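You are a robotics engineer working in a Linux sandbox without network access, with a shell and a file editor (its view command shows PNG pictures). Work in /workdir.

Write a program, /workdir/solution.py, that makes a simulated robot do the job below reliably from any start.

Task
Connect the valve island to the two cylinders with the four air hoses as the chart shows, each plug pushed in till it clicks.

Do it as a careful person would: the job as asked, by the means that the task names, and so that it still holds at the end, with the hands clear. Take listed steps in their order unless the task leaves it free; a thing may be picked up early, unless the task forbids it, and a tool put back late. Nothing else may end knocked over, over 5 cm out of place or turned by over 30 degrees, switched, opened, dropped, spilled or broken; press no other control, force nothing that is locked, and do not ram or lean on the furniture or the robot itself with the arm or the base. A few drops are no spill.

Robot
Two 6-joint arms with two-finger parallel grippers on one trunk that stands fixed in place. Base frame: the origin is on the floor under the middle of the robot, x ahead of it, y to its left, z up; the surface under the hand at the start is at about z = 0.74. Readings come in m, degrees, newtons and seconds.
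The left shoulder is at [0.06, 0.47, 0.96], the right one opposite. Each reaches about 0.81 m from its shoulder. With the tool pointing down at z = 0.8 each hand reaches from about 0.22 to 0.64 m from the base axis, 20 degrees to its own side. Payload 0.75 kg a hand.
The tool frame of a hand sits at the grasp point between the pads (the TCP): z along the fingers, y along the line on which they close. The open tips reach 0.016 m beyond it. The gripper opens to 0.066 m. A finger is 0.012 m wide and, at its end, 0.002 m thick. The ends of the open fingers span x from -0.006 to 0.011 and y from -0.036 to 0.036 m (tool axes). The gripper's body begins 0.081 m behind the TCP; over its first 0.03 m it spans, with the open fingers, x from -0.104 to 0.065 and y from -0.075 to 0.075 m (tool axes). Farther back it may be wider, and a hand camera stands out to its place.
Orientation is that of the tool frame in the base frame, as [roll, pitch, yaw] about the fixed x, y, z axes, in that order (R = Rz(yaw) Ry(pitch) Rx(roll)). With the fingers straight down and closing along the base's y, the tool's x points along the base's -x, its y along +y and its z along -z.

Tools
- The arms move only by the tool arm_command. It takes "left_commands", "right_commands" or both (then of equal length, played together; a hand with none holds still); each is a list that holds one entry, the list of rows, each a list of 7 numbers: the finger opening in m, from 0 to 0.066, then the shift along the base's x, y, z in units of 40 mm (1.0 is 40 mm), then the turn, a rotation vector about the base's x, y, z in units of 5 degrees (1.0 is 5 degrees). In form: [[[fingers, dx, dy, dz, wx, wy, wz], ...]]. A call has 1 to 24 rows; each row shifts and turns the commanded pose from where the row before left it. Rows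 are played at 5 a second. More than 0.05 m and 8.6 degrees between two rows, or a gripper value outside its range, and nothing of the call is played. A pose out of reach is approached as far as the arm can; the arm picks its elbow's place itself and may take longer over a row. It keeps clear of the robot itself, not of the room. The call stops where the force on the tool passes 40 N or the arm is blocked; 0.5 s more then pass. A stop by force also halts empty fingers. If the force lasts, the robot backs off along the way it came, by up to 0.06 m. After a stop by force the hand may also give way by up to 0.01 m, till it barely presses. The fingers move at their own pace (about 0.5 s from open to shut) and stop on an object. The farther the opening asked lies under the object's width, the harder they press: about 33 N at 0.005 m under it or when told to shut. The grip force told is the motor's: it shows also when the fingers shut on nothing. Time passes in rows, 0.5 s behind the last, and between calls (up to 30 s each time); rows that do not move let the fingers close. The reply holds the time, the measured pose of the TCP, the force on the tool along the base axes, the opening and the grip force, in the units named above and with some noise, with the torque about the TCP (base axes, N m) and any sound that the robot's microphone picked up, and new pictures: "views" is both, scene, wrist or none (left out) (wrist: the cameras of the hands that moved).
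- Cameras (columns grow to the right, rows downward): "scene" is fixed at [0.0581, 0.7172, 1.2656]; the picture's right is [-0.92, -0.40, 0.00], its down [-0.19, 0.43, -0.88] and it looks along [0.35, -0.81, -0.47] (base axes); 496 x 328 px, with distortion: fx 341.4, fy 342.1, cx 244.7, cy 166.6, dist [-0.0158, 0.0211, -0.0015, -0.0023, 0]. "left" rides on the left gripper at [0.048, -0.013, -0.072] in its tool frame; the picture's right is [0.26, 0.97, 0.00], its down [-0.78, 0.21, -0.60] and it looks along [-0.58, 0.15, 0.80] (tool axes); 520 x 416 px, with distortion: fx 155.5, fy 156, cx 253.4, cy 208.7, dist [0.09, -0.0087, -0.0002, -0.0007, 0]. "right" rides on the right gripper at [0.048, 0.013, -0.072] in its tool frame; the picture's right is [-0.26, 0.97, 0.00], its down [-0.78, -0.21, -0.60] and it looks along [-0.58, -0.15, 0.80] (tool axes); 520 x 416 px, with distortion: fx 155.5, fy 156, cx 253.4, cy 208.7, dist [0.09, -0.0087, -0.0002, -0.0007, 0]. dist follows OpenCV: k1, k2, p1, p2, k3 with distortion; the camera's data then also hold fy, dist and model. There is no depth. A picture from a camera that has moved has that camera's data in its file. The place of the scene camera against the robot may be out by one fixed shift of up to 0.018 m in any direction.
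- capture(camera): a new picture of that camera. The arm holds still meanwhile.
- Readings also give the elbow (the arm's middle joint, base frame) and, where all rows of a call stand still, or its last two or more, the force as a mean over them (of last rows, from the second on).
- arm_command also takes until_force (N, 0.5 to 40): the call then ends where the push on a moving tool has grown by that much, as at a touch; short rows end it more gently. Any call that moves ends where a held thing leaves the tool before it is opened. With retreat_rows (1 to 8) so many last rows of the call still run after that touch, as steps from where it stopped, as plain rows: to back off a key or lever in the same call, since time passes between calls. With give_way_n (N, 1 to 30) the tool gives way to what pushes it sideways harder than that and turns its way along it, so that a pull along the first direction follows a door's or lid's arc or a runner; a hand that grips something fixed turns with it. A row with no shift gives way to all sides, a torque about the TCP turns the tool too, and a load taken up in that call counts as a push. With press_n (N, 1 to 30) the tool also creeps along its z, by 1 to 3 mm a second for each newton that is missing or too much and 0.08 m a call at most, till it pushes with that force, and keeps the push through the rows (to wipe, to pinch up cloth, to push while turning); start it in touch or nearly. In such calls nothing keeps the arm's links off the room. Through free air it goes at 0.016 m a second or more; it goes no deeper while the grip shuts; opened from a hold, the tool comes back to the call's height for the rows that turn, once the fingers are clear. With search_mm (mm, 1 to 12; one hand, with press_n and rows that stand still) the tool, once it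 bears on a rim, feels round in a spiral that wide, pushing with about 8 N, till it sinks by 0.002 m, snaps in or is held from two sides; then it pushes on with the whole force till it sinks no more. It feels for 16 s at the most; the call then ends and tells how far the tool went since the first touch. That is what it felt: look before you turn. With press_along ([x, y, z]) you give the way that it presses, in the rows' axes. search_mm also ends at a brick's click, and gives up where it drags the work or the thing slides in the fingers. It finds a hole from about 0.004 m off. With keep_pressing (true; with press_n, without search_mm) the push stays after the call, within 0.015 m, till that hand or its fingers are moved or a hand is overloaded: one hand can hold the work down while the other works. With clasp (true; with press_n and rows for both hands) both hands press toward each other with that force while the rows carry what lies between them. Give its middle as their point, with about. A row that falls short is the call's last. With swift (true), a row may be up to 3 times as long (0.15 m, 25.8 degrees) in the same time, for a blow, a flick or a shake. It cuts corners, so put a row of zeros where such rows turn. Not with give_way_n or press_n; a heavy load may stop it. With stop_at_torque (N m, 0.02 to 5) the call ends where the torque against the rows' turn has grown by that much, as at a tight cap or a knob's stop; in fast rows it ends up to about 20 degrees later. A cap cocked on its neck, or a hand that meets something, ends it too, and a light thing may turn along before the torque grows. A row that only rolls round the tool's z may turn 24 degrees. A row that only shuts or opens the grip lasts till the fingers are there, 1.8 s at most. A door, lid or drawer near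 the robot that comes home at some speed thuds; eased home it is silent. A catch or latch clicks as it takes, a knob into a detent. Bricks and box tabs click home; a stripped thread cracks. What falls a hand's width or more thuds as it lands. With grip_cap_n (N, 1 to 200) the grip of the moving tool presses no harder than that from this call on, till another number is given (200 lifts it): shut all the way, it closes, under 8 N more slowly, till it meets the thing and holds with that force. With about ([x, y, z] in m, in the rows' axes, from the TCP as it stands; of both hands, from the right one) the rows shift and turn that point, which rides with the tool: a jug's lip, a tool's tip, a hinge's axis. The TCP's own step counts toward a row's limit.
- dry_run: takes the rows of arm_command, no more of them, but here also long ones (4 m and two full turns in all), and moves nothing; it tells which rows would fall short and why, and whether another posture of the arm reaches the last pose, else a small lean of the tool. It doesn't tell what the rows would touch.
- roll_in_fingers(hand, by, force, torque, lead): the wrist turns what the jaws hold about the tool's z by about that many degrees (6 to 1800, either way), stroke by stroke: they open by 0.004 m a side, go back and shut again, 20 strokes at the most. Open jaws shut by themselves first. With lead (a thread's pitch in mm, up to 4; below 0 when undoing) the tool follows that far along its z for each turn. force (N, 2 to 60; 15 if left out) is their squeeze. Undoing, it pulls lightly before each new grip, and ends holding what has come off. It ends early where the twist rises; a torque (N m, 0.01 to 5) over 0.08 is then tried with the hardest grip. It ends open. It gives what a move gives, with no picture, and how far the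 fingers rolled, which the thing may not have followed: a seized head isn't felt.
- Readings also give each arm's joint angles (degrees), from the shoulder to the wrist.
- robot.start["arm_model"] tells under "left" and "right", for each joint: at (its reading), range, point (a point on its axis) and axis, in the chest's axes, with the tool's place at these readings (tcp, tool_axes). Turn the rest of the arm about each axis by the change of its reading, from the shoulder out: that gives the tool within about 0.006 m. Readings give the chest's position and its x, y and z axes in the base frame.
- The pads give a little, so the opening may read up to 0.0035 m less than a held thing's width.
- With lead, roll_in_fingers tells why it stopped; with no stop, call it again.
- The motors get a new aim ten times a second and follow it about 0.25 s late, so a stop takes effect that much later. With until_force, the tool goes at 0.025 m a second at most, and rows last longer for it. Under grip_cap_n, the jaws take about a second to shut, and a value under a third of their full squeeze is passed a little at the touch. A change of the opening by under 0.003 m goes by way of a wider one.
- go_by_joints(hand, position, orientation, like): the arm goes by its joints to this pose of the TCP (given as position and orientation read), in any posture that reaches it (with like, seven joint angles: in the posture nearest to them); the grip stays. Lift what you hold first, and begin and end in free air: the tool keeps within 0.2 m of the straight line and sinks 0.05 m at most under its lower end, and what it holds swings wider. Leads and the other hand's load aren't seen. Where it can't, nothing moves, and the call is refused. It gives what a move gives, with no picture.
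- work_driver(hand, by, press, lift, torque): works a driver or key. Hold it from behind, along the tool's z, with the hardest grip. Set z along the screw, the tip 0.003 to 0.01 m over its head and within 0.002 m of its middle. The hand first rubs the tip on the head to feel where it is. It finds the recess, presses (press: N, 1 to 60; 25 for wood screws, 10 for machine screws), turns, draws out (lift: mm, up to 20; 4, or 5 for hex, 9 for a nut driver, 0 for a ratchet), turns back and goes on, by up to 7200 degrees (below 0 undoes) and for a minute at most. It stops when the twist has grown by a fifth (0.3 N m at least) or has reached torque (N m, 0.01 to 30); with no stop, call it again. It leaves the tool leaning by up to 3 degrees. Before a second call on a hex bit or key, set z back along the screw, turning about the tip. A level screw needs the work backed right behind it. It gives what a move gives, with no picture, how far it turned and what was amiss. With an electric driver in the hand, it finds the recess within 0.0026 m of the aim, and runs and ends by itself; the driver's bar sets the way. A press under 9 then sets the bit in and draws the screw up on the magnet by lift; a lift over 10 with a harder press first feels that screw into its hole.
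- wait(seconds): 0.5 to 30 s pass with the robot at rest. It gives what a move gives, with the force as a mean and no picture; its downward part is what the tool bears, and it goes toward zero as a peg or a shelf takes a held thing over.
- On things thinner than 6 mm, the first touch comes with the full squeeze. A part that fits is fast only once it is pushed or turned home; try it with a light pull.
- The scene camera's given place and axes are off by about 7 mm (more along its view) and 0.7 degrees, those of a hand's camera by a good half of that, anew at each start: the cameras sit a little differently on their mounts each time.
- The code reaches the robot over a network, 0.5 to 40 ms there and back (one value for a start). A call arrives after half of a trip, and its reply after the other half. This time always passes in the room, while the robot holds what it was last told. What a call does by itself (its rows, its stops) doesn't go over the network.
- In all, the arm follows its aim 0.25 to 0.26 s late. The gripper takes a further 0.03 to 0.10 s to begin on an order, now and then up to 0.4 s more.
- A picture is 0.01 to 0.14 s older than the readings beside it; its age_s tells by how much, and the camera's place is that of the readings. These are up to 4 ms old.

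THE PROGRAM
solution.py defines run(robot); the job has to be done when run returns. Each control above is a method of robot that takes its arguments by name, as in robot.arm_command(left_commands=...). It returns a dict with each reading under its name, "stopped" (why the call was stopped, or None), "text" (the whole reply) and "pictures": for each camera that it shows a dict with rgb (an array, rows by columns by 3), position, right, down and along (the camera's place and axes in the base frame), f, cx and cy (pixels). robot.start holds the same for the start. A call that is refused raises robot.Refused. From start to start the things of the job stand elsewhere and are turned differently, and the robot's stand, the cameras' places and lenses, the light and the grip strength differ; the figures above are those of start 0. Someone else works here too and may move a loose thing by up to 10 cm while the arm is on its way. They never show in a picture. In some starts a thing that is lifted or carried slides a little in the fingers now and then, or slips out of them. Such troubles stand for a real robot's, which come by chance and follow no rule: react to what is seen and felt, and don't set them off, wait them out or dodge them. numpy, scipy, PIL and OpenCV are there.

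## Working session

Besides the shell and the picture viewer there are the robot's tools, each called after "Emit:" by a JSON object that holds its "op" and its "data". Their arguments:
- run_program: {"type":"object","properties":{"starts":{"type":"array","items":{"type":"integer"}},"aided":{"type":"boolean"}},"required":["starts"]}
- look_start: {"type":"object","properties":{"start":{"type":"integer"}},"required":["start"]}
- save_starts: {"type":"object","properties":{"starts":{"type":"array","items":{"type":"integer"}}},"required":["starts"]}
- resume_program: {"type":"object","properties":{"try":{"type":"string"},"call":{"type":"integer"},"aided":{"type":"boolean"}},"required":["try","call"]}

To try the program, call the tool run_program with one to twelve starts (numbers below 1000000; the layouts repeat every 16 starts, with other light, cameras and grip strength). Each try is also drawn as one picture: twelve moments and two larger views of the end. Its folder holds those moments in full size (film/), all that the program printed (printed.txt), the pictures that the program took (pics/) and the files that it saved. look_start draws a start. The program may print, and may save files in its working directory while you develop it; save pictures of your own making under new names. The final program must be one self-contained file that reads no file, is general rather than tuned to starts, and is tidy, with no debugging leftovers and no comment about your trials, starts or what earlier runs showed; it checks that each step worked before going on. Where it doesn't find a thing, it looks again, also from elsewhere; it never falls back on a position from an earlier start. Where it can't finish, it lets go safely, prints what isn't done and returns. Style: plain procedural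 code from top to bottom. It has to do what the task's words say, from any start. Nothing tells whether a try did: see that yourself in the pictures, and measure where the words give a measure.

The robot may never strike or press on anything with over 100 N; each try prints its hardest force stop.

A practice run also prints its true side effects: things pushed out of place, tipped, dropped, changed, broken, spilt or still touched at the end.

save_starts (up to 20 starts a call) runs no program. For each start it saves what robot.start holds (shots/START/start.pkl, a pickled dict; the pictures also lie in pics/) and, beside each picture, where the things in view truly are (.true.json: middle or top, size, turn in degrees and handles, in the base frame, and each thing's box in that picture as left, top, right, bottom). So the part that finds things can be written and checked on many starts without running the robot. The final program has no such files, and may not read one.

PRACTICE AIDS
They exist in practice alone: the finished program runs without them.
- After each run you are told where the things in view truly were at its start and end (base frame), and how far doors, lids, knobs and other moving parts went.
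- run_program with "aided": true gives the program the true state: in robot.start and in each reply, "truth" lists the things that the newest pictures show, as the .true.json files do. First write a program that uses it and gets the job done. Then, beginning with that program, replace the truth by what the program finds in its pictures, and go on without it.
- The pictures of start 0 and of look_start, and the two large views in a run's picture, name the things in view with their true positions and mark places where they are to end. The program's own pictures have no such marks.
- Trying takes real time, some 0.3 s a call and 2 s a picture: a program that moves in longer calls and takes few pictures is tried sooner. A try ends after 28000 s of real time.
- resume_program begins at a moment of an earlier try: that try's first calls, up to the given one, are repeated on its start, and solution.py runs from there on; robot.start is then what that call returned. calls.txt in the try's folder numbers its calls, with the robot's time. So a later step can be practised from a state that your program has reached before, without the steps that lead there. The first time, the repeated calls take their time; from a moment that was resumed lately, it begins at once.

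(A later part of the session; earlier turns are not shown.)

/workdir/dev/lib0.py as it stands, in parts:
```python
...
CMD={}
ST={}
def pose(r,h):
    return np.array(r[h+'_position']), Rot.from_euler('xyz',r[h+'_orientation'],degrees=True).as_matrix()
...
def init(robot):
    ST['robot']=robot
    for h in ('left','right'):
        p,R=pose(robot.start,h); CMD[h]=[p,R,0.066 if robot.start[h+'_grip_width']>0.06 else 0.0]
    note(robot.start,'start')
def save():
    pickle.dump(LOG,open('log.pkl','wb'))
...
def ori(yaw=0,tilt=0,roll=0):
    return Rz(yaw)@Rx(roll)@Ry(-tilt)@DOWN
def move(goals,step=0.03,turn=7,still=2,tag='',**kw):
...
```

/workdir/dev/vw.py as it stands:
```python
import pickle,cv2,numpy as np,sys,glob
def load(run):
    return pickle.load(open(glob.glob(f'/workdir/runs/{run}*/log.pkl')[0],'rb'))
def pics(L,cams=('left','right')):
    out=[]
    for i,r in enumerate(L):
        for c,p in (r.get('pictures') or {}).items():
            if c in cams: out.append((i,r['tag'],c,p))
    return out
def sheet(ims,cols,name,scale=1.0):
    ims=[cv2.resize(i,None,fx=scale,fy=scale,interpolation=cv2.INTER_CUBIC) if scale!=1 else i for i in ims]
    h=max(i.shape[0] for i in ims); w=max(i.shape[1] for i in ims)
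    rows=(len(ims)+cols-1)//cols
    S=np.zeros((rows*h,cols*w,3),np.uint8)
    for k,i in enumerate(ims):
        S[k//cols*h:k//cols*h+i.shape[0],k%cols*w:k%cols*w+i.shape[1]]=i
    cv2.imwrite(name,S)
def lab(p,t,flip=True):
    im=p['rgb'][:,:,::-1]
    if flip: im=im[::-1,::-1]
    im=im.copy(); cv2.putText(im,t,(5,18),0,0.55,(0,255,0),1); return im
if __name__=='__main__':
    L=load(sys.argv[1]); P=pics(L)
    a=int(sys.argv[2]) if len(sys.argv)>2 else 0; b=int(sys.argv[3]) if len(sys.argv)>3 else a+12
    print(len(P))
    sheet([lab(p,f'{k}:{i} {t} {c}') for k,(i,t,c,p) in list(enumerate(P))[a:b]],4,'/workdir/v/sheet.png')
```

View /workdir/v/z.png

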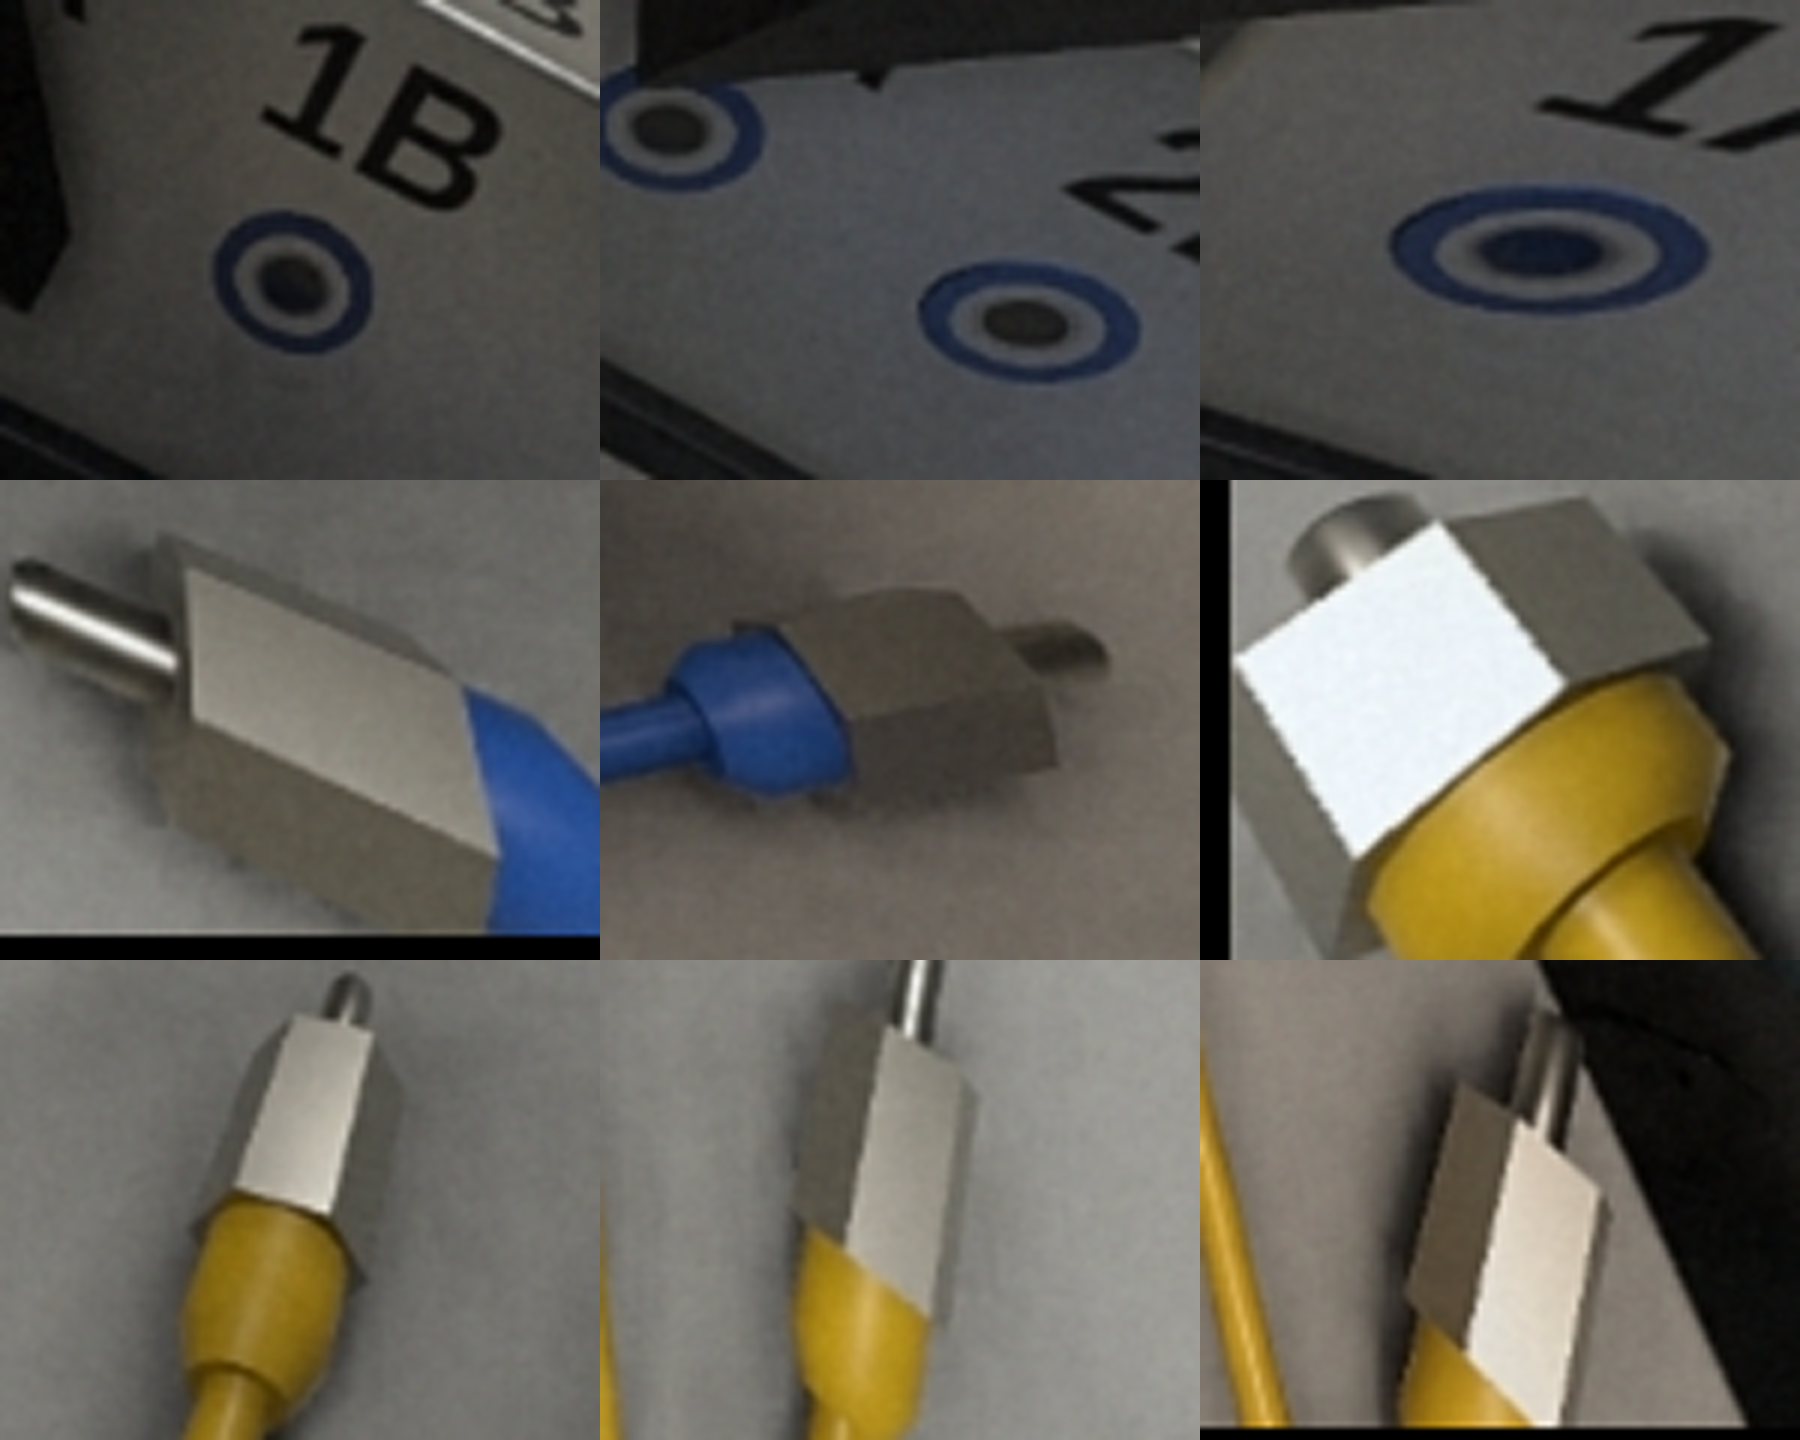

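```bash
cd /workdir; cat > dev/geo.py <<'EOF'
import numpy as np, cv2
from scipy.spatial.transform import Rotation as Rot
def camRT(p):
    R=np.array([p['right'],p['down'],p['along']]).T
    u,_,v=np.linalg.svd(R)
    return u@v, np.array(p['position'],float)
def Kof(p): return np.array([[p['f'],0,p['cx']],[0,p['fy'],p['cy']],[0,0,1.]])
def projc(p,X):
    X=np.asarray(X,float)
    x=X[...,0]/X[...,2]; y=X[...,1]/X[...,2]
    k1,k2,p1,p2,k3=p['dist']; r2=x*x+y*y
    g=1+k1*r2+k2*r2*r2+k3*r2**3
    xd=x*g+2*p1*x*y+p2*(r2+2*x*x); yd=y*g+p1*(r2+2*y*y)+2*p2*x*y
    return np.stack([p['f']*xd+p['cx'],p['fy']*yd+p['cy']],-1)
def proj(p,X,R=None,t=None):
    if R is None: R,t=camRT(p)
    return projc(p,(np.asarray(X,float)-t)@R)
def rays(p,uv):
    uv=np.asarray(uv,float).reshape(-1,1,2)
    n=cv2.undistortPointsIter(uv,Kof(p),np.array(p['dist'],float),None,None,(3,50,1e-9)).reshape(-1,2)
    return np.c_[n,np.ones(len(n))]
EOF
cat > dev/grid.py <<'EOF'
import sys; sys.path.insert(0,'/workdir/dev')
from vw import *
def gridview(p,x0,y0,x1,y1,s=4,gamma=0.6):
    im=p['rgb'][::-1,::-1,::-1][y0:y1,x0:x1]
    im=(255*(im/255.)**gamma).astype(np.uint8)
    im=cv2.resize(im,None,fx=s,fy=s,interpolation=cv2.INTER_CUBIC)
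    for x in range((x0+19)//20*20,x1,20):
        X=int((x-x0+0.5)*s); cv2.line(im,(X,0),(X,8),(0,255,0),1); cv2.putText(im,str(x),(X-12,20),0,0.4,(0,255,0),1)
        for y in range((y0+19)//20*20,y1,20): cv2.circle(im,(X,int((y-y0+0.5)*s)),1,(0,255,0),-1)
    for y in range((y0+19)//20*20,y1,20):
        Y=int((y-y0+0.5)*s); cv2.putText(im,str(y),(0,Y+4),0,0.4,(0,255,0),1)
    return im
EOF
python3 -c "
import sys; sys.path.insert(0,'dev')
from grid import *
L=load('003'); P=pics(L)
cv2.imwrite('v/a.png',np.vstack([gridview(P[16][3],0,120,500,360),gridview(P[11][3],0,130,500,360)]))
cv2.imwrite('v/b.png',np.vstack([gridview(P[10][3],20,130,520,360),gridview(P[5][3],20,80,520,260)]))
"
```

```text
(no output)
```

View /workdir/v/a.png

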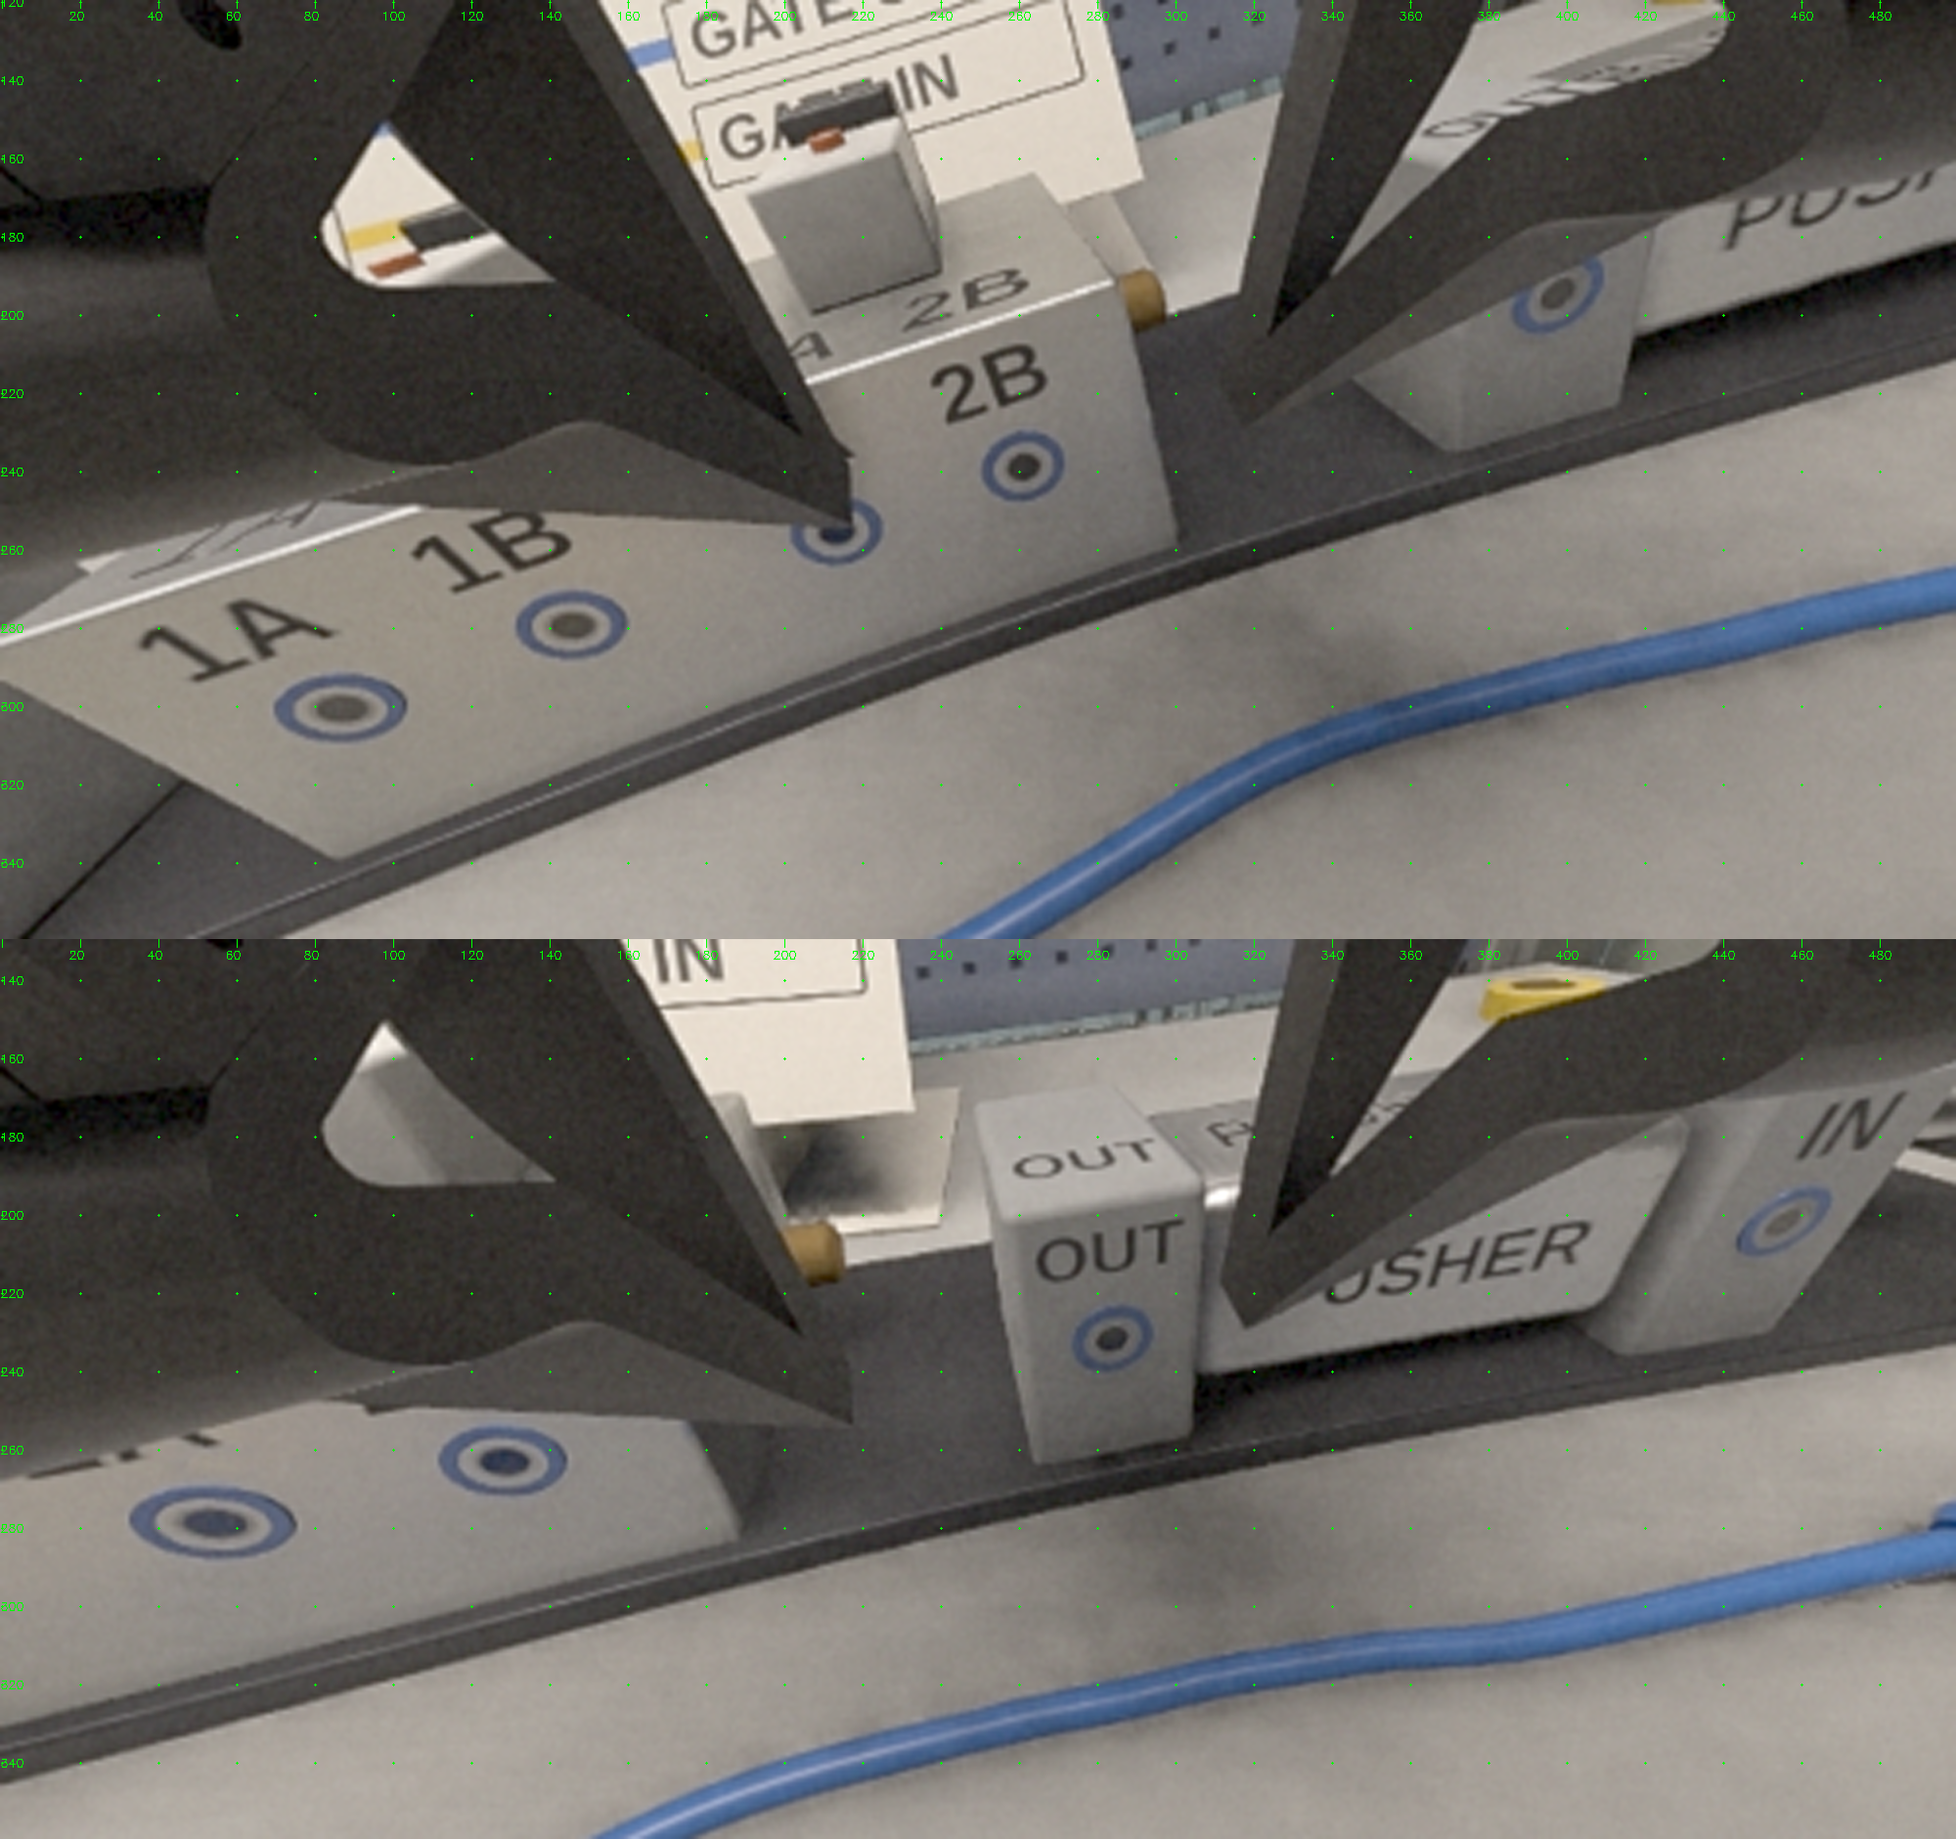

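View /workdir/v/b.png

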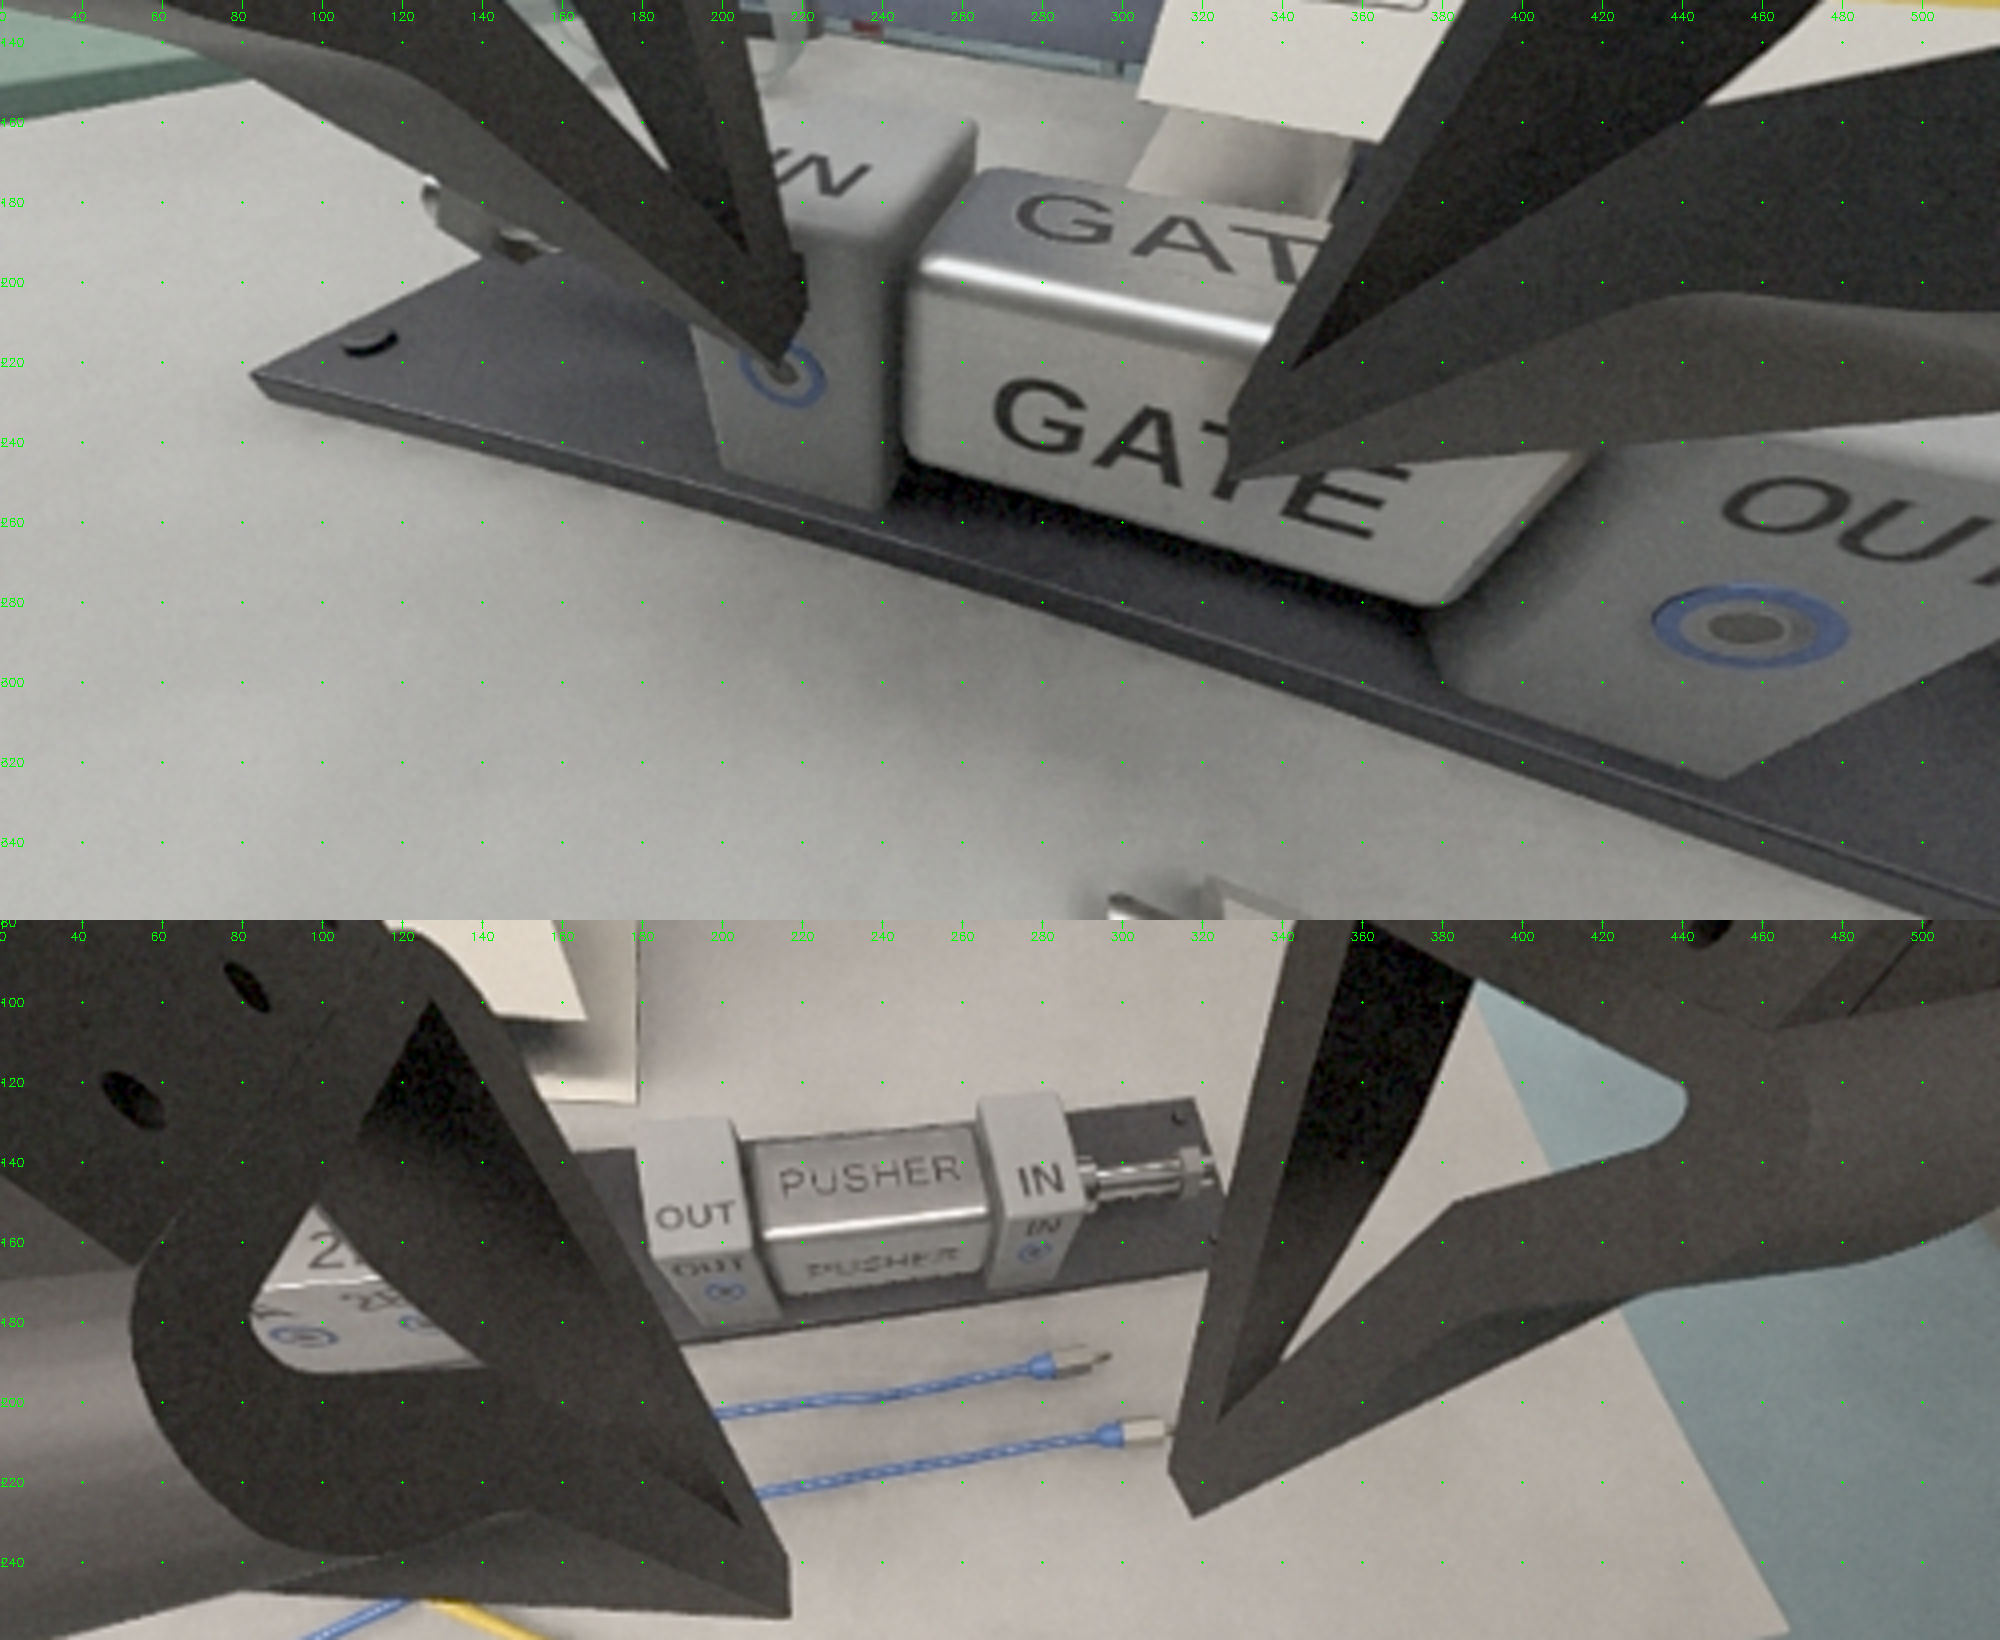

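```bash
cd /workdir; cat > dev/ba0.py <<'EOF'
import sys; sys.path.insert(0,'/workdir/dev')
from vw import *; from geo import *
from scipy.optimize import least_squares
L=load('003'); P=pics(L)
G=dict(a1=.024,a2=.06,c1=.17,c2=.29,zv=.045,zc=.045,xc=0.,wv=.09,hv=.08,dv=.08,wc=.018,hc=.075,dc=.06,zp=.006,xp=-.01,lp=.42,dp=.1)
def pts(g):
    D={'1A':(0,g['a2'],g['zv']),'1B':(0,g['a1'],g['zv']),'2A':(0,-g['a1'],g['zv']),'2B':(0,-g['a2'],g['zv']),
    'vbl':(0,g['wv'],g['zp']),'vbr':(0,-g['wv'],g['zp']),'vtr':(0,-g['wv'],g['hv']),'vtl':(0,g['wv'],g['hv']),'vkr':(g['dv'],-g['wv'],g['hv']),
    'pfl':(g['xp'],g['lp'],g['zp']),'pfl0':(g['xp'],g['lp'],0),'pkr':(g['dp'],-g['lp'],g['zp']),'pfr':(g['xp'],-g['lp'],g['zp'])}
    for n,y in (('GO',g['c1']),('GI',g['c2']),('PO',-g['c1']),('PI',-g['c2'])):
        D[n]=(g['xc'],y,g['zc'])
        for s,k in (('l',1),('r',-1)):
            D[n+'b'+s]=(g['xc'],y+k*g['wc'],g['zp']); D[n+'t'+s]=(g['xc'],y+k*g['wc'],g['hc']); D[n+'k'+s]=(g['dc'],y+k*g['wc'],g['hc'])
    return D
A={16:{'1A':(86.5,300.5),'1B':(145.5,279.5),'2A':(213,255),'2B':(261,238.5),'PO':(397.5,194.5),'vbl':(86,339.5),'vbr':(300.5,257.5),'vtr':(284,191),'vkr':(263,164),'PObl':(371,235.5),'PObr':(413,223)},
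11:{'2A':(54,278.5),'2B':(128,263),'PO':(283.5,231.5),'PI':(455,201.5),'vbr':(188.5,283),'PObl':(263.5,263.5),'PObr':(304,256.5),'POtl':(255.5,201),'POtr':(307,194),'POkl':(248,171),'POkr':(283,166),'PIbl':(414,236),'PIbr':(452,230)},
10:{'GI':(215.5,222.5),'GO':(457,286.5),'GIbl':(200,246.5),'GIbr':(239,257.5),'GObl':(386,303),'GObr':(451,324.5),'pfl':(82,223),'pfl0':(86.5,229),'GIkr':(263.5,159),'GItr':(238,190)},
5:{'PO':(200.5,172.5),'PI':(278,162.5),'2A':(95,183.5),'pkr':(318,124),'POkl':(178,129.5),'POkr':(202,128.5),'PIkl':(263,123.5),'PIkr':(283.5,122.5),'POtl':(182.5,163),'POtr':(207.5,161),'PObr':(214.5,178),'PIbl':(265,173),'PIbr':(282,170.5),
 'w1':(286,190,[0.417,-0.348,0.748])},
15:{'1B':(258.5,217),'2A':(331.5,256.5),'2B':(391.5,288.5)},
12:{'GO':(270.5,229),'1A':(478,279.5),'GI':(93,190)},
14:{'1B':(241,217),'2A':(307.5,253),'2B':(362.5,284),'vbr':(358,326),'vtr':(459,280)},
17:{'1A':(209.5,265.5),'1B':(253,243),'GO':(77,335),'vbl':(206,301)},
13:{'1A':(301,245),'1B':(362,268.5),'2A':(460,308),'vbl':(254,257),'vtl':(276,185)},
}
keys=list(G); ids=list(A)
def unpack(x):
    g=dict(zip(keys,x[:len(keys)])); rig=x[len(keys):len(keys)+3]; d=x[len(keys)+3:].reshape(-1,6); return g,rig,d
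def res(x):
    g,rig,d=unpack(x); D=pts(g); Rr=Rot.from_euler('z',rig[2]).as_matrix(); out=[]
    for k,dd in zip(ids,d):
        p=P[k][3]; R,t=camRT(p); R=Rot.from_rotvec(dd[3:]).as_matrix()@R; t=t+dd[:3]
        for n,v in A[k].items():
            X=np.array(v[2]) if len(v)>2 else Rr@np.array(D[n])+[rig[0],rig[1],.74]
            out+=list(proj(p,X,R,t)-[519-v[0],415-v[1]])
        out+=list(dd[:3]/.006)+list(dd[3:]/.06)
    return np.array(out)
x0=np.r_[[G[k] for k in keys],.5,0,-.1,np.zeros(6*len(ids))]
s=least_squares(res,x0,loss='soft_l1',x_scale=.01)
g,rig,d=unpack(s.x)
print({k:round(v*1000,1) for k,v in g.items()},rig[:2],np.degrees(rig[2]),np.sqrt(np.mean(s.fun**2)))
for k,dd in zip(ids,d): print(k,P[k][2],np.round(dd[:3]*1000,1),np.round(np.degrees(dd[3:]),1))
pickle.dump((g,rig,dict(zip(ids,d))),open('/workdir/dev/ba0.pkl','wb'))
EOF
python3 dev/ba0.py
```

```text
{'a1': np.float64(25.6), 'a2': np.float64(65.3), 'c1': np.float64(178.3), 'c2': np.float64(328.0), 'zv': np.float64(45.5), 'zc': np.float64(44.8), 'xc': np.float64(0.8), 'wv': np.float64(92.6), 'hv': np.float64(79.8), 'dv': np.float64(86.6), 'wc': np.float64(18.7), 'hc': np.float64(77.5), 'dc': np.float64(63.6), 'zp': np.float64(9.0), 'xp': np.float64(-3.8), 'lp': np.float64(463.0), 'dp': np.float64(107.1)} [ 0.46042793 -0.00478869] 0.6930221207203994 0.6339027976048437
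16 right [-9.3  1.2  2.2] [-0.7 -1.   3.7]
11 right [-6.3  1.3  2.5] [-0.9 -0.8  3.9]
10 left [ 0.1  0.8 -9.3] [0.6 2.2 1.6]
5 right [-0.2 -0.4 -2.4] [-1.9 -1.8  2.7]
15 left [  5.3  -0.2 -11.3] [1.2 1.1 1.5]
12 left [ 1.8  0.2 -9.8] [1.1 1.9 1.7]
14 left [  5.6   4.9 -13.2] [-0.3  0.3  0. ]
17 right [-5.2 -0.1  4.6] [-0.4  1.2  4. ]
13 left [ 9.8  0.2 -4.6] [0.6 6.5 2.4]
```

```bash
cd /workdir; cat >> dev/lib0.py <<'EOF'
def sync(h):
    p,R=pose(ST['r'],h); CMD[h][0]=p; CMD[h][1]=R
def plugs(r):
    return [t for t in r.get('truth',[]) if t['name']=='hose plug']
def near(r,xy):
    ps=plugs(r)
    return min(ps,key=lambda t:np.hypot(t['centre'][0]-xy[0],t['centre'][1]-xy[1])) if ps else None
EOF
cat > dev/e2.py <<'EOF'
def run(robot):
    init(robot)
    try:
        for h,xy,yaw,tilt in (('left',(0.324,0.318),110,0),('right',(0.26,-0.285),-87,20)):
            R=ori(yaw,tilt)
            move({h:([xy[0],xy[1],0.85],R,0.04)},tag='above')
            move({h:([xy[0],xy[1],0.78],R,0.04)},tag='above',views='wrist')
            r=move({h:([xy[0],xy[1],0.73],R,0.04)},step=0.003,tag='touch',until_force=5,views='wrist'); print(r['text'])
            sync(h)
            r=move({h:(None,None,None)},tag='still')
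            r=move({h:(None,None,0.0)},tag='shut',still=4,views='wrist'); print(near(r,xy), r[h+'_gripper_force'])
            r=move({h:([xy[0],xy[1],0.80],None,0.0)},tag='lift',views='both'); print(near(r,xy))
        r=move({'left':([0.38,0.25,0.80],ori(0,0),0.0)},tag='turn',views='both'); print(near(r,(0.38,0.25)))
        r=move({'left':([0.43,0.175,0.785],ori(0,0),0.0)},tag='front',views='both'); print(near(r,(0.43,0.175)))
        r=move({'right':([0.38,-0.25,0.80],ori(0,20),0.0)},tag='turn',views='both'); print(near(r,(0.38,-0.25)))
        r=move({'right':([0.42,-0.175,0.785],ori(0,20),0.0)},tag='front',views='both'); print(near(r,(0.42,-0.175)))
    finally:
        save()
EOF
cat dev/lib0.py dev/e2.py > solution.py
```

```text
(no output)
```

Emit:
{"op": "run_program", "data": {"starts": [0], "aided": true}}

```text
start 0: the program ran to its end; ended at 36 s after 16 calls; force stops 0; side effects: yellow hose a is still touched; yellow hose b is still touched; picture: runs/004_start0/film.png
truly, at the start (base frame, m): blue hose middle [0.417, -0.058, 0.744]; hose plug middle [0.418, 0.232, 0.748], turned 0.0 degrees; hose plug middle [0.417, -0.348, 0.748], turned 180.0 degrees; yellow hose middle [0.346, 0.045, 0.748]; hose plug middle [0.324, 0.318, 0.748], turned 20.0 degrees; hose plug middle [0.222, -0.194, 0.748], turned 133.0 degrees; blue hose middle [0.355, -0.09, 0.746]; hose plug middle [0.286, 0.19, 0.748], turned 21.0 degrees; hose plug middle [0.37, -0.377, 0.748], turned 171.0 degrees; yellow hose middle [0.301, -0.003, 0.744]; hose plug middle [0.384, 0.274, 0.748], turned -14.0 degrees; hose plug middle [0.26, -0.285, 0.748], turned -177.0 degrees; air line chart middle [0.726, 0.056, 0.898], turned -97.0 degrees
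truly, at the end (base frame, m): blue hose middle [0.417, -0.058, 0.744]; hose plug middle [0.418, 0.232, 0.748], turned 0.0 degrees; hose plug middle [0.417, -0.348, 0.748], turned 180.0 degrees; yellow hose middle [0.238, 0.047, 0.75]; hose plug middle [0.424, 0.182, 0.771], turned -90.0 degrees; hose plug middle [0.24, -0.208, 0.748], turned -161.0 degrees; blue hose middle [0.353, -0.09, 0.746]; hose plug middle [0.285, 0.189, 0.748], turned 18.0 degrees; yellow hose middle [0.312, -0.012, 0.749]; hose plug middle [0.377, 0.247, 0.748], turned -17.0 degrees; hose plug middle [0.421, -0.171, 0.771], turned -88.0 degrees; air line chart middle [0.726, 0.056, 0.898], turned -97.0 degrees
5, 0.11]
right_grip_width: 0.04
right_gripper_force: 0.1
right_joint angles: [53.1, 24.0, 0.0, 127.4, -19.3, 46.1, 155.3]
right_elbow: [0.166, -0.3289, 1.2102]
right joints allow a turn about the tool's z of: [20.0, -210.0]
chest position: [-0.0001, 0.0002, 0.9599]
chest axes: [[1.0, 0.0, 0.0], [0.0, 1.0, 0.0], [0.0, 0.0, 1.0]]
stopped in row 12 (right hand): the force on the tool changed by as much as was asked; the commanded pose now lies on the row's line, as far along as the tool got
still right t 22.0 cmd [ 0.2582 -0.2849  0.76  ] err mm [ 0.  -0.1  0. ] rot [-0.   0.1 -0. ] F [1.1, 1.7, -0.8] w 0.04 q [53.1, 24.0, 0.0, 127.5, -19.3, 46.1, 155.3] 
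shut right t 23.7 cmd [ 0.2582 -0.2849  0.76  ] err mm [ 0.1 -0.4  0. ] rot [-0.1 -0.   0.1] F [-0.2, 0.3, 0.6] w 0.0165 q [53.1, 24.0, 0.0, 127.5, -19.4, 46.1, 155.4] 
{'name': 'hose plug', 'centre': [0.26, -0.285, 0.748], 'size': [0.018, 0.016, 0.048], 'yaw': -174.0, 'tilt': 90, 'foot_top_z': [0.74, 0.756]} 33.2
lift right t 25.0 cmd [ 0.26  -0.285  0.8  ] err mm [-2.8 -4.  -4.7] rot [-1.   0.4  0.1] F [1.4, -0.1, -6.3] w 0.0165 q [53.0, 17.8, 0.0, 127.5, -17.8, 53.0, 152.5] 
{'name': 'hose plug', 'centre': [0.26, -0.289, 0.784], 'size': [0.018, 0.016, 0.048], 'yaw': -174.0, 'tilt': 92, 'foot_top_z': [0.776, 0.793]}
turn left t 29.2 cmd [0.38 0.25 0.8 ] err mm [-4.6  3.2 -4.4] rot [ 0.5  0.4 -0.1] F [-4.5, 4.0, 0.6] w 0.0165 q [34.6, 23.8, 0.0, 112.0, -0.2, 44.8, 34.6] 
{'name': 'hose plug', 'centre': [0.372, 0.257, 0.788], 'size': [0.018, 0.016, 0.048], 'yaw': -90.0, 'tilt': 84, 'foot_top_z': [0.778, 0.798]}
front left t 30.9 cmd [0.43  0.175 0.785] err mm [-4.5  3.8 -6.7] rot [ 0.6  0.5 -0.6] F [-6.2, 6.2, 1.6] w 0.0165 q [38.6, 38.0, 0.0, 89.4, -0.2, 53.5, 38.1] 
{'name': 'hose plug', 'centre': [0.423, 0.183, 0.771], 'size': [0.018, 0.016, 0.048], 'yaw': -90.0, 'tilt': 84, 'foot_top_z': [0.76, 0.781]}
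turn right t 34.5 cmd [ 0.38 -0.25  0.8 ] err mm [-3.8 -3.3 -2.2] rot [-0.6  0.8 -0.2] F [-4.4, -2.8, 1.4] w 0.0167 q [41.1, 18.5, 0.0, 124.3, -30.5, 26.2, 67.4] 
{'name': 'hose plug', 'centre': [0.38, -0.245, 0.788], 'size': [0.018, 0.016, 0.048], 'yaw': -88.0, 'tilt': 90, 'foot_top_z': [0.78, 0.796]}
front right t 36.0 cmd [ 0.42  -0.175  0.785] err mm [-1.7 -4.7 -3.8] rot [-0.7  0.8 -0.2] F [-5.7, -6.6, 2.0] w 0.0165 q [45.0, 31.1, 0.0, 105.0, -26.0, 33.3, 65.7] 
{'name': 'hose plug', 'centre': [0.421, -0.171, 0.771], 'size': [0.018, 0.016, 0.048], 'yaw': -88.0, 'tilt': 91, 'foot_top_z': [0.763, 0.78]}
```

```bash
cd /workdir; head -c 3500 runs/004_start0/printed.txt | grep -v "^right_\|^chest\|^left_"; python3 dev/vw.py 004 2 14
```

```text
above left t 4.1 cmd [0.324 0.318 0.85 ] err mm [-0.5 -1.9  6.7] rot [ 1.1 -0.2 -0. ] F [1.1, 0.2, 3.8] w 0.04 q [31.0, 4.2, 0.0, 127.2, -1.4, 48.9, 141.9] 
above left t 5.7 cmd [0.324 0.318 0.78 ] err mm [-1.  -1.4  6.5] rot [ 1.1 -0.2 -0.1] F [0.6, -0.7, 4.2] w 0.04 q [31.0, 15.2, 0.0, 130.4, -1.9, 34.8, 142.4] 
touch left t 8.7 cmd [0.324 0.318 0.73 ] err mm [-0.4 -1.4 26.3] rot [ 1.2 -0.3  0.3] F [-0.7, 1.1, 2.3] w 0.0398 q [31.0, 20.8, 0.0, 130.5, -2.3, 29.0, 143.3] stopped in row 13 (left hand): the force on the tool changed by as much as was asked; the commanded pose now lies on the row's line, as far along as the tool got
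time_s: 8.7
left joints allow a turn about the tool's z of: [320.0, -30.0]
stopped in row 13 (left hand): the force on the tool changed by as much as was asked; the commanded pose now lies on the row's line, as far along as the tool got
still left t 9.8 cmd [0.3236 0.3166 0.7563] err mm [ 0.  -0.1  0.1] rot [0. 0. 0.] F [-0.7, 1.7, 0.0] w 0.0398 q [31.0, 20.8, 0.0, 130.5, -2.3, 29.0, 143.3] 
shut left t 11.6 cmd [0.3236 0.3166 0.7563] err mm [0.1 0.1 0.1] rot [-0.   0.  -0.1] F [-0.8, 0.5, 0.3] w 0.0165 q [31.0, 20.8, 0.0, 130.5, -2.5, 29.1, 143.3] 
{'name': 'hose plug', 'centre': [0.325, 0.318, 0.748], 'size': [0.018, 0.016, 0.048], 'yaw': 20.0, 'tilt': 88, 'foot_top_z': [0.74, 0.757]} 32.6
lift left t 12.9 cmd [0.324 0.318 0.8  ] err mm [-4.6  1.7 -5.2] rot [ 0.6  0.9 -0.6] F [-0.8, 0.4, -5.9] w 0.0165 q [31.0, 13.7, 0.0, 130.5, -2.2, 37.3, 142.4] 
{'name': 'hose plug', 'centre': [0.32, 0.321, 0.786], 'size': [0.018, 0.016, 0.048], 'yaw': 20.0, 'tilt': 89, 'foot_top_z': [0.778, 0.795]}
above right t 16.4 cmd [ 0.26  -0.285  0.85 ] err mm [-1.3  0.9  7.1] rot [-0.8 -0.6  0.4] F [1.1, 2.6, 1.6] w 0.04 q [53.2, 8.1, 0.0, 124.9, -15.3, 63.5, 148.6] 
above right t 17.9 cmd [ 0.26  -0.285  0.78 ] err mm [-1.6  1.2  8.4] rot [-0.6 -0.8  0.3] F [0.8, 1.2, 2.4] w 0.04 q [53.2, 18.8, 0.0, 127.4, -17.7, 50.7, 153.3] 
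touch right t 20.9 cmd [ 0.26  -0.285  0.73 ] err mm [-1.8  0.1 30. ] rot [-0.9 -0.7  0.4] F [-0.7, -1.8, 0.5] w 0.04 q [53.1, 24.0, 0.0, 127.4, -19.3, 46.1, 155.3] stopped in row 12 (right hand): the force on the tool changed by as much as was asked; the commanded pose now lies on the row's line, as far along as the tool got
time_s: 20.9
14
```

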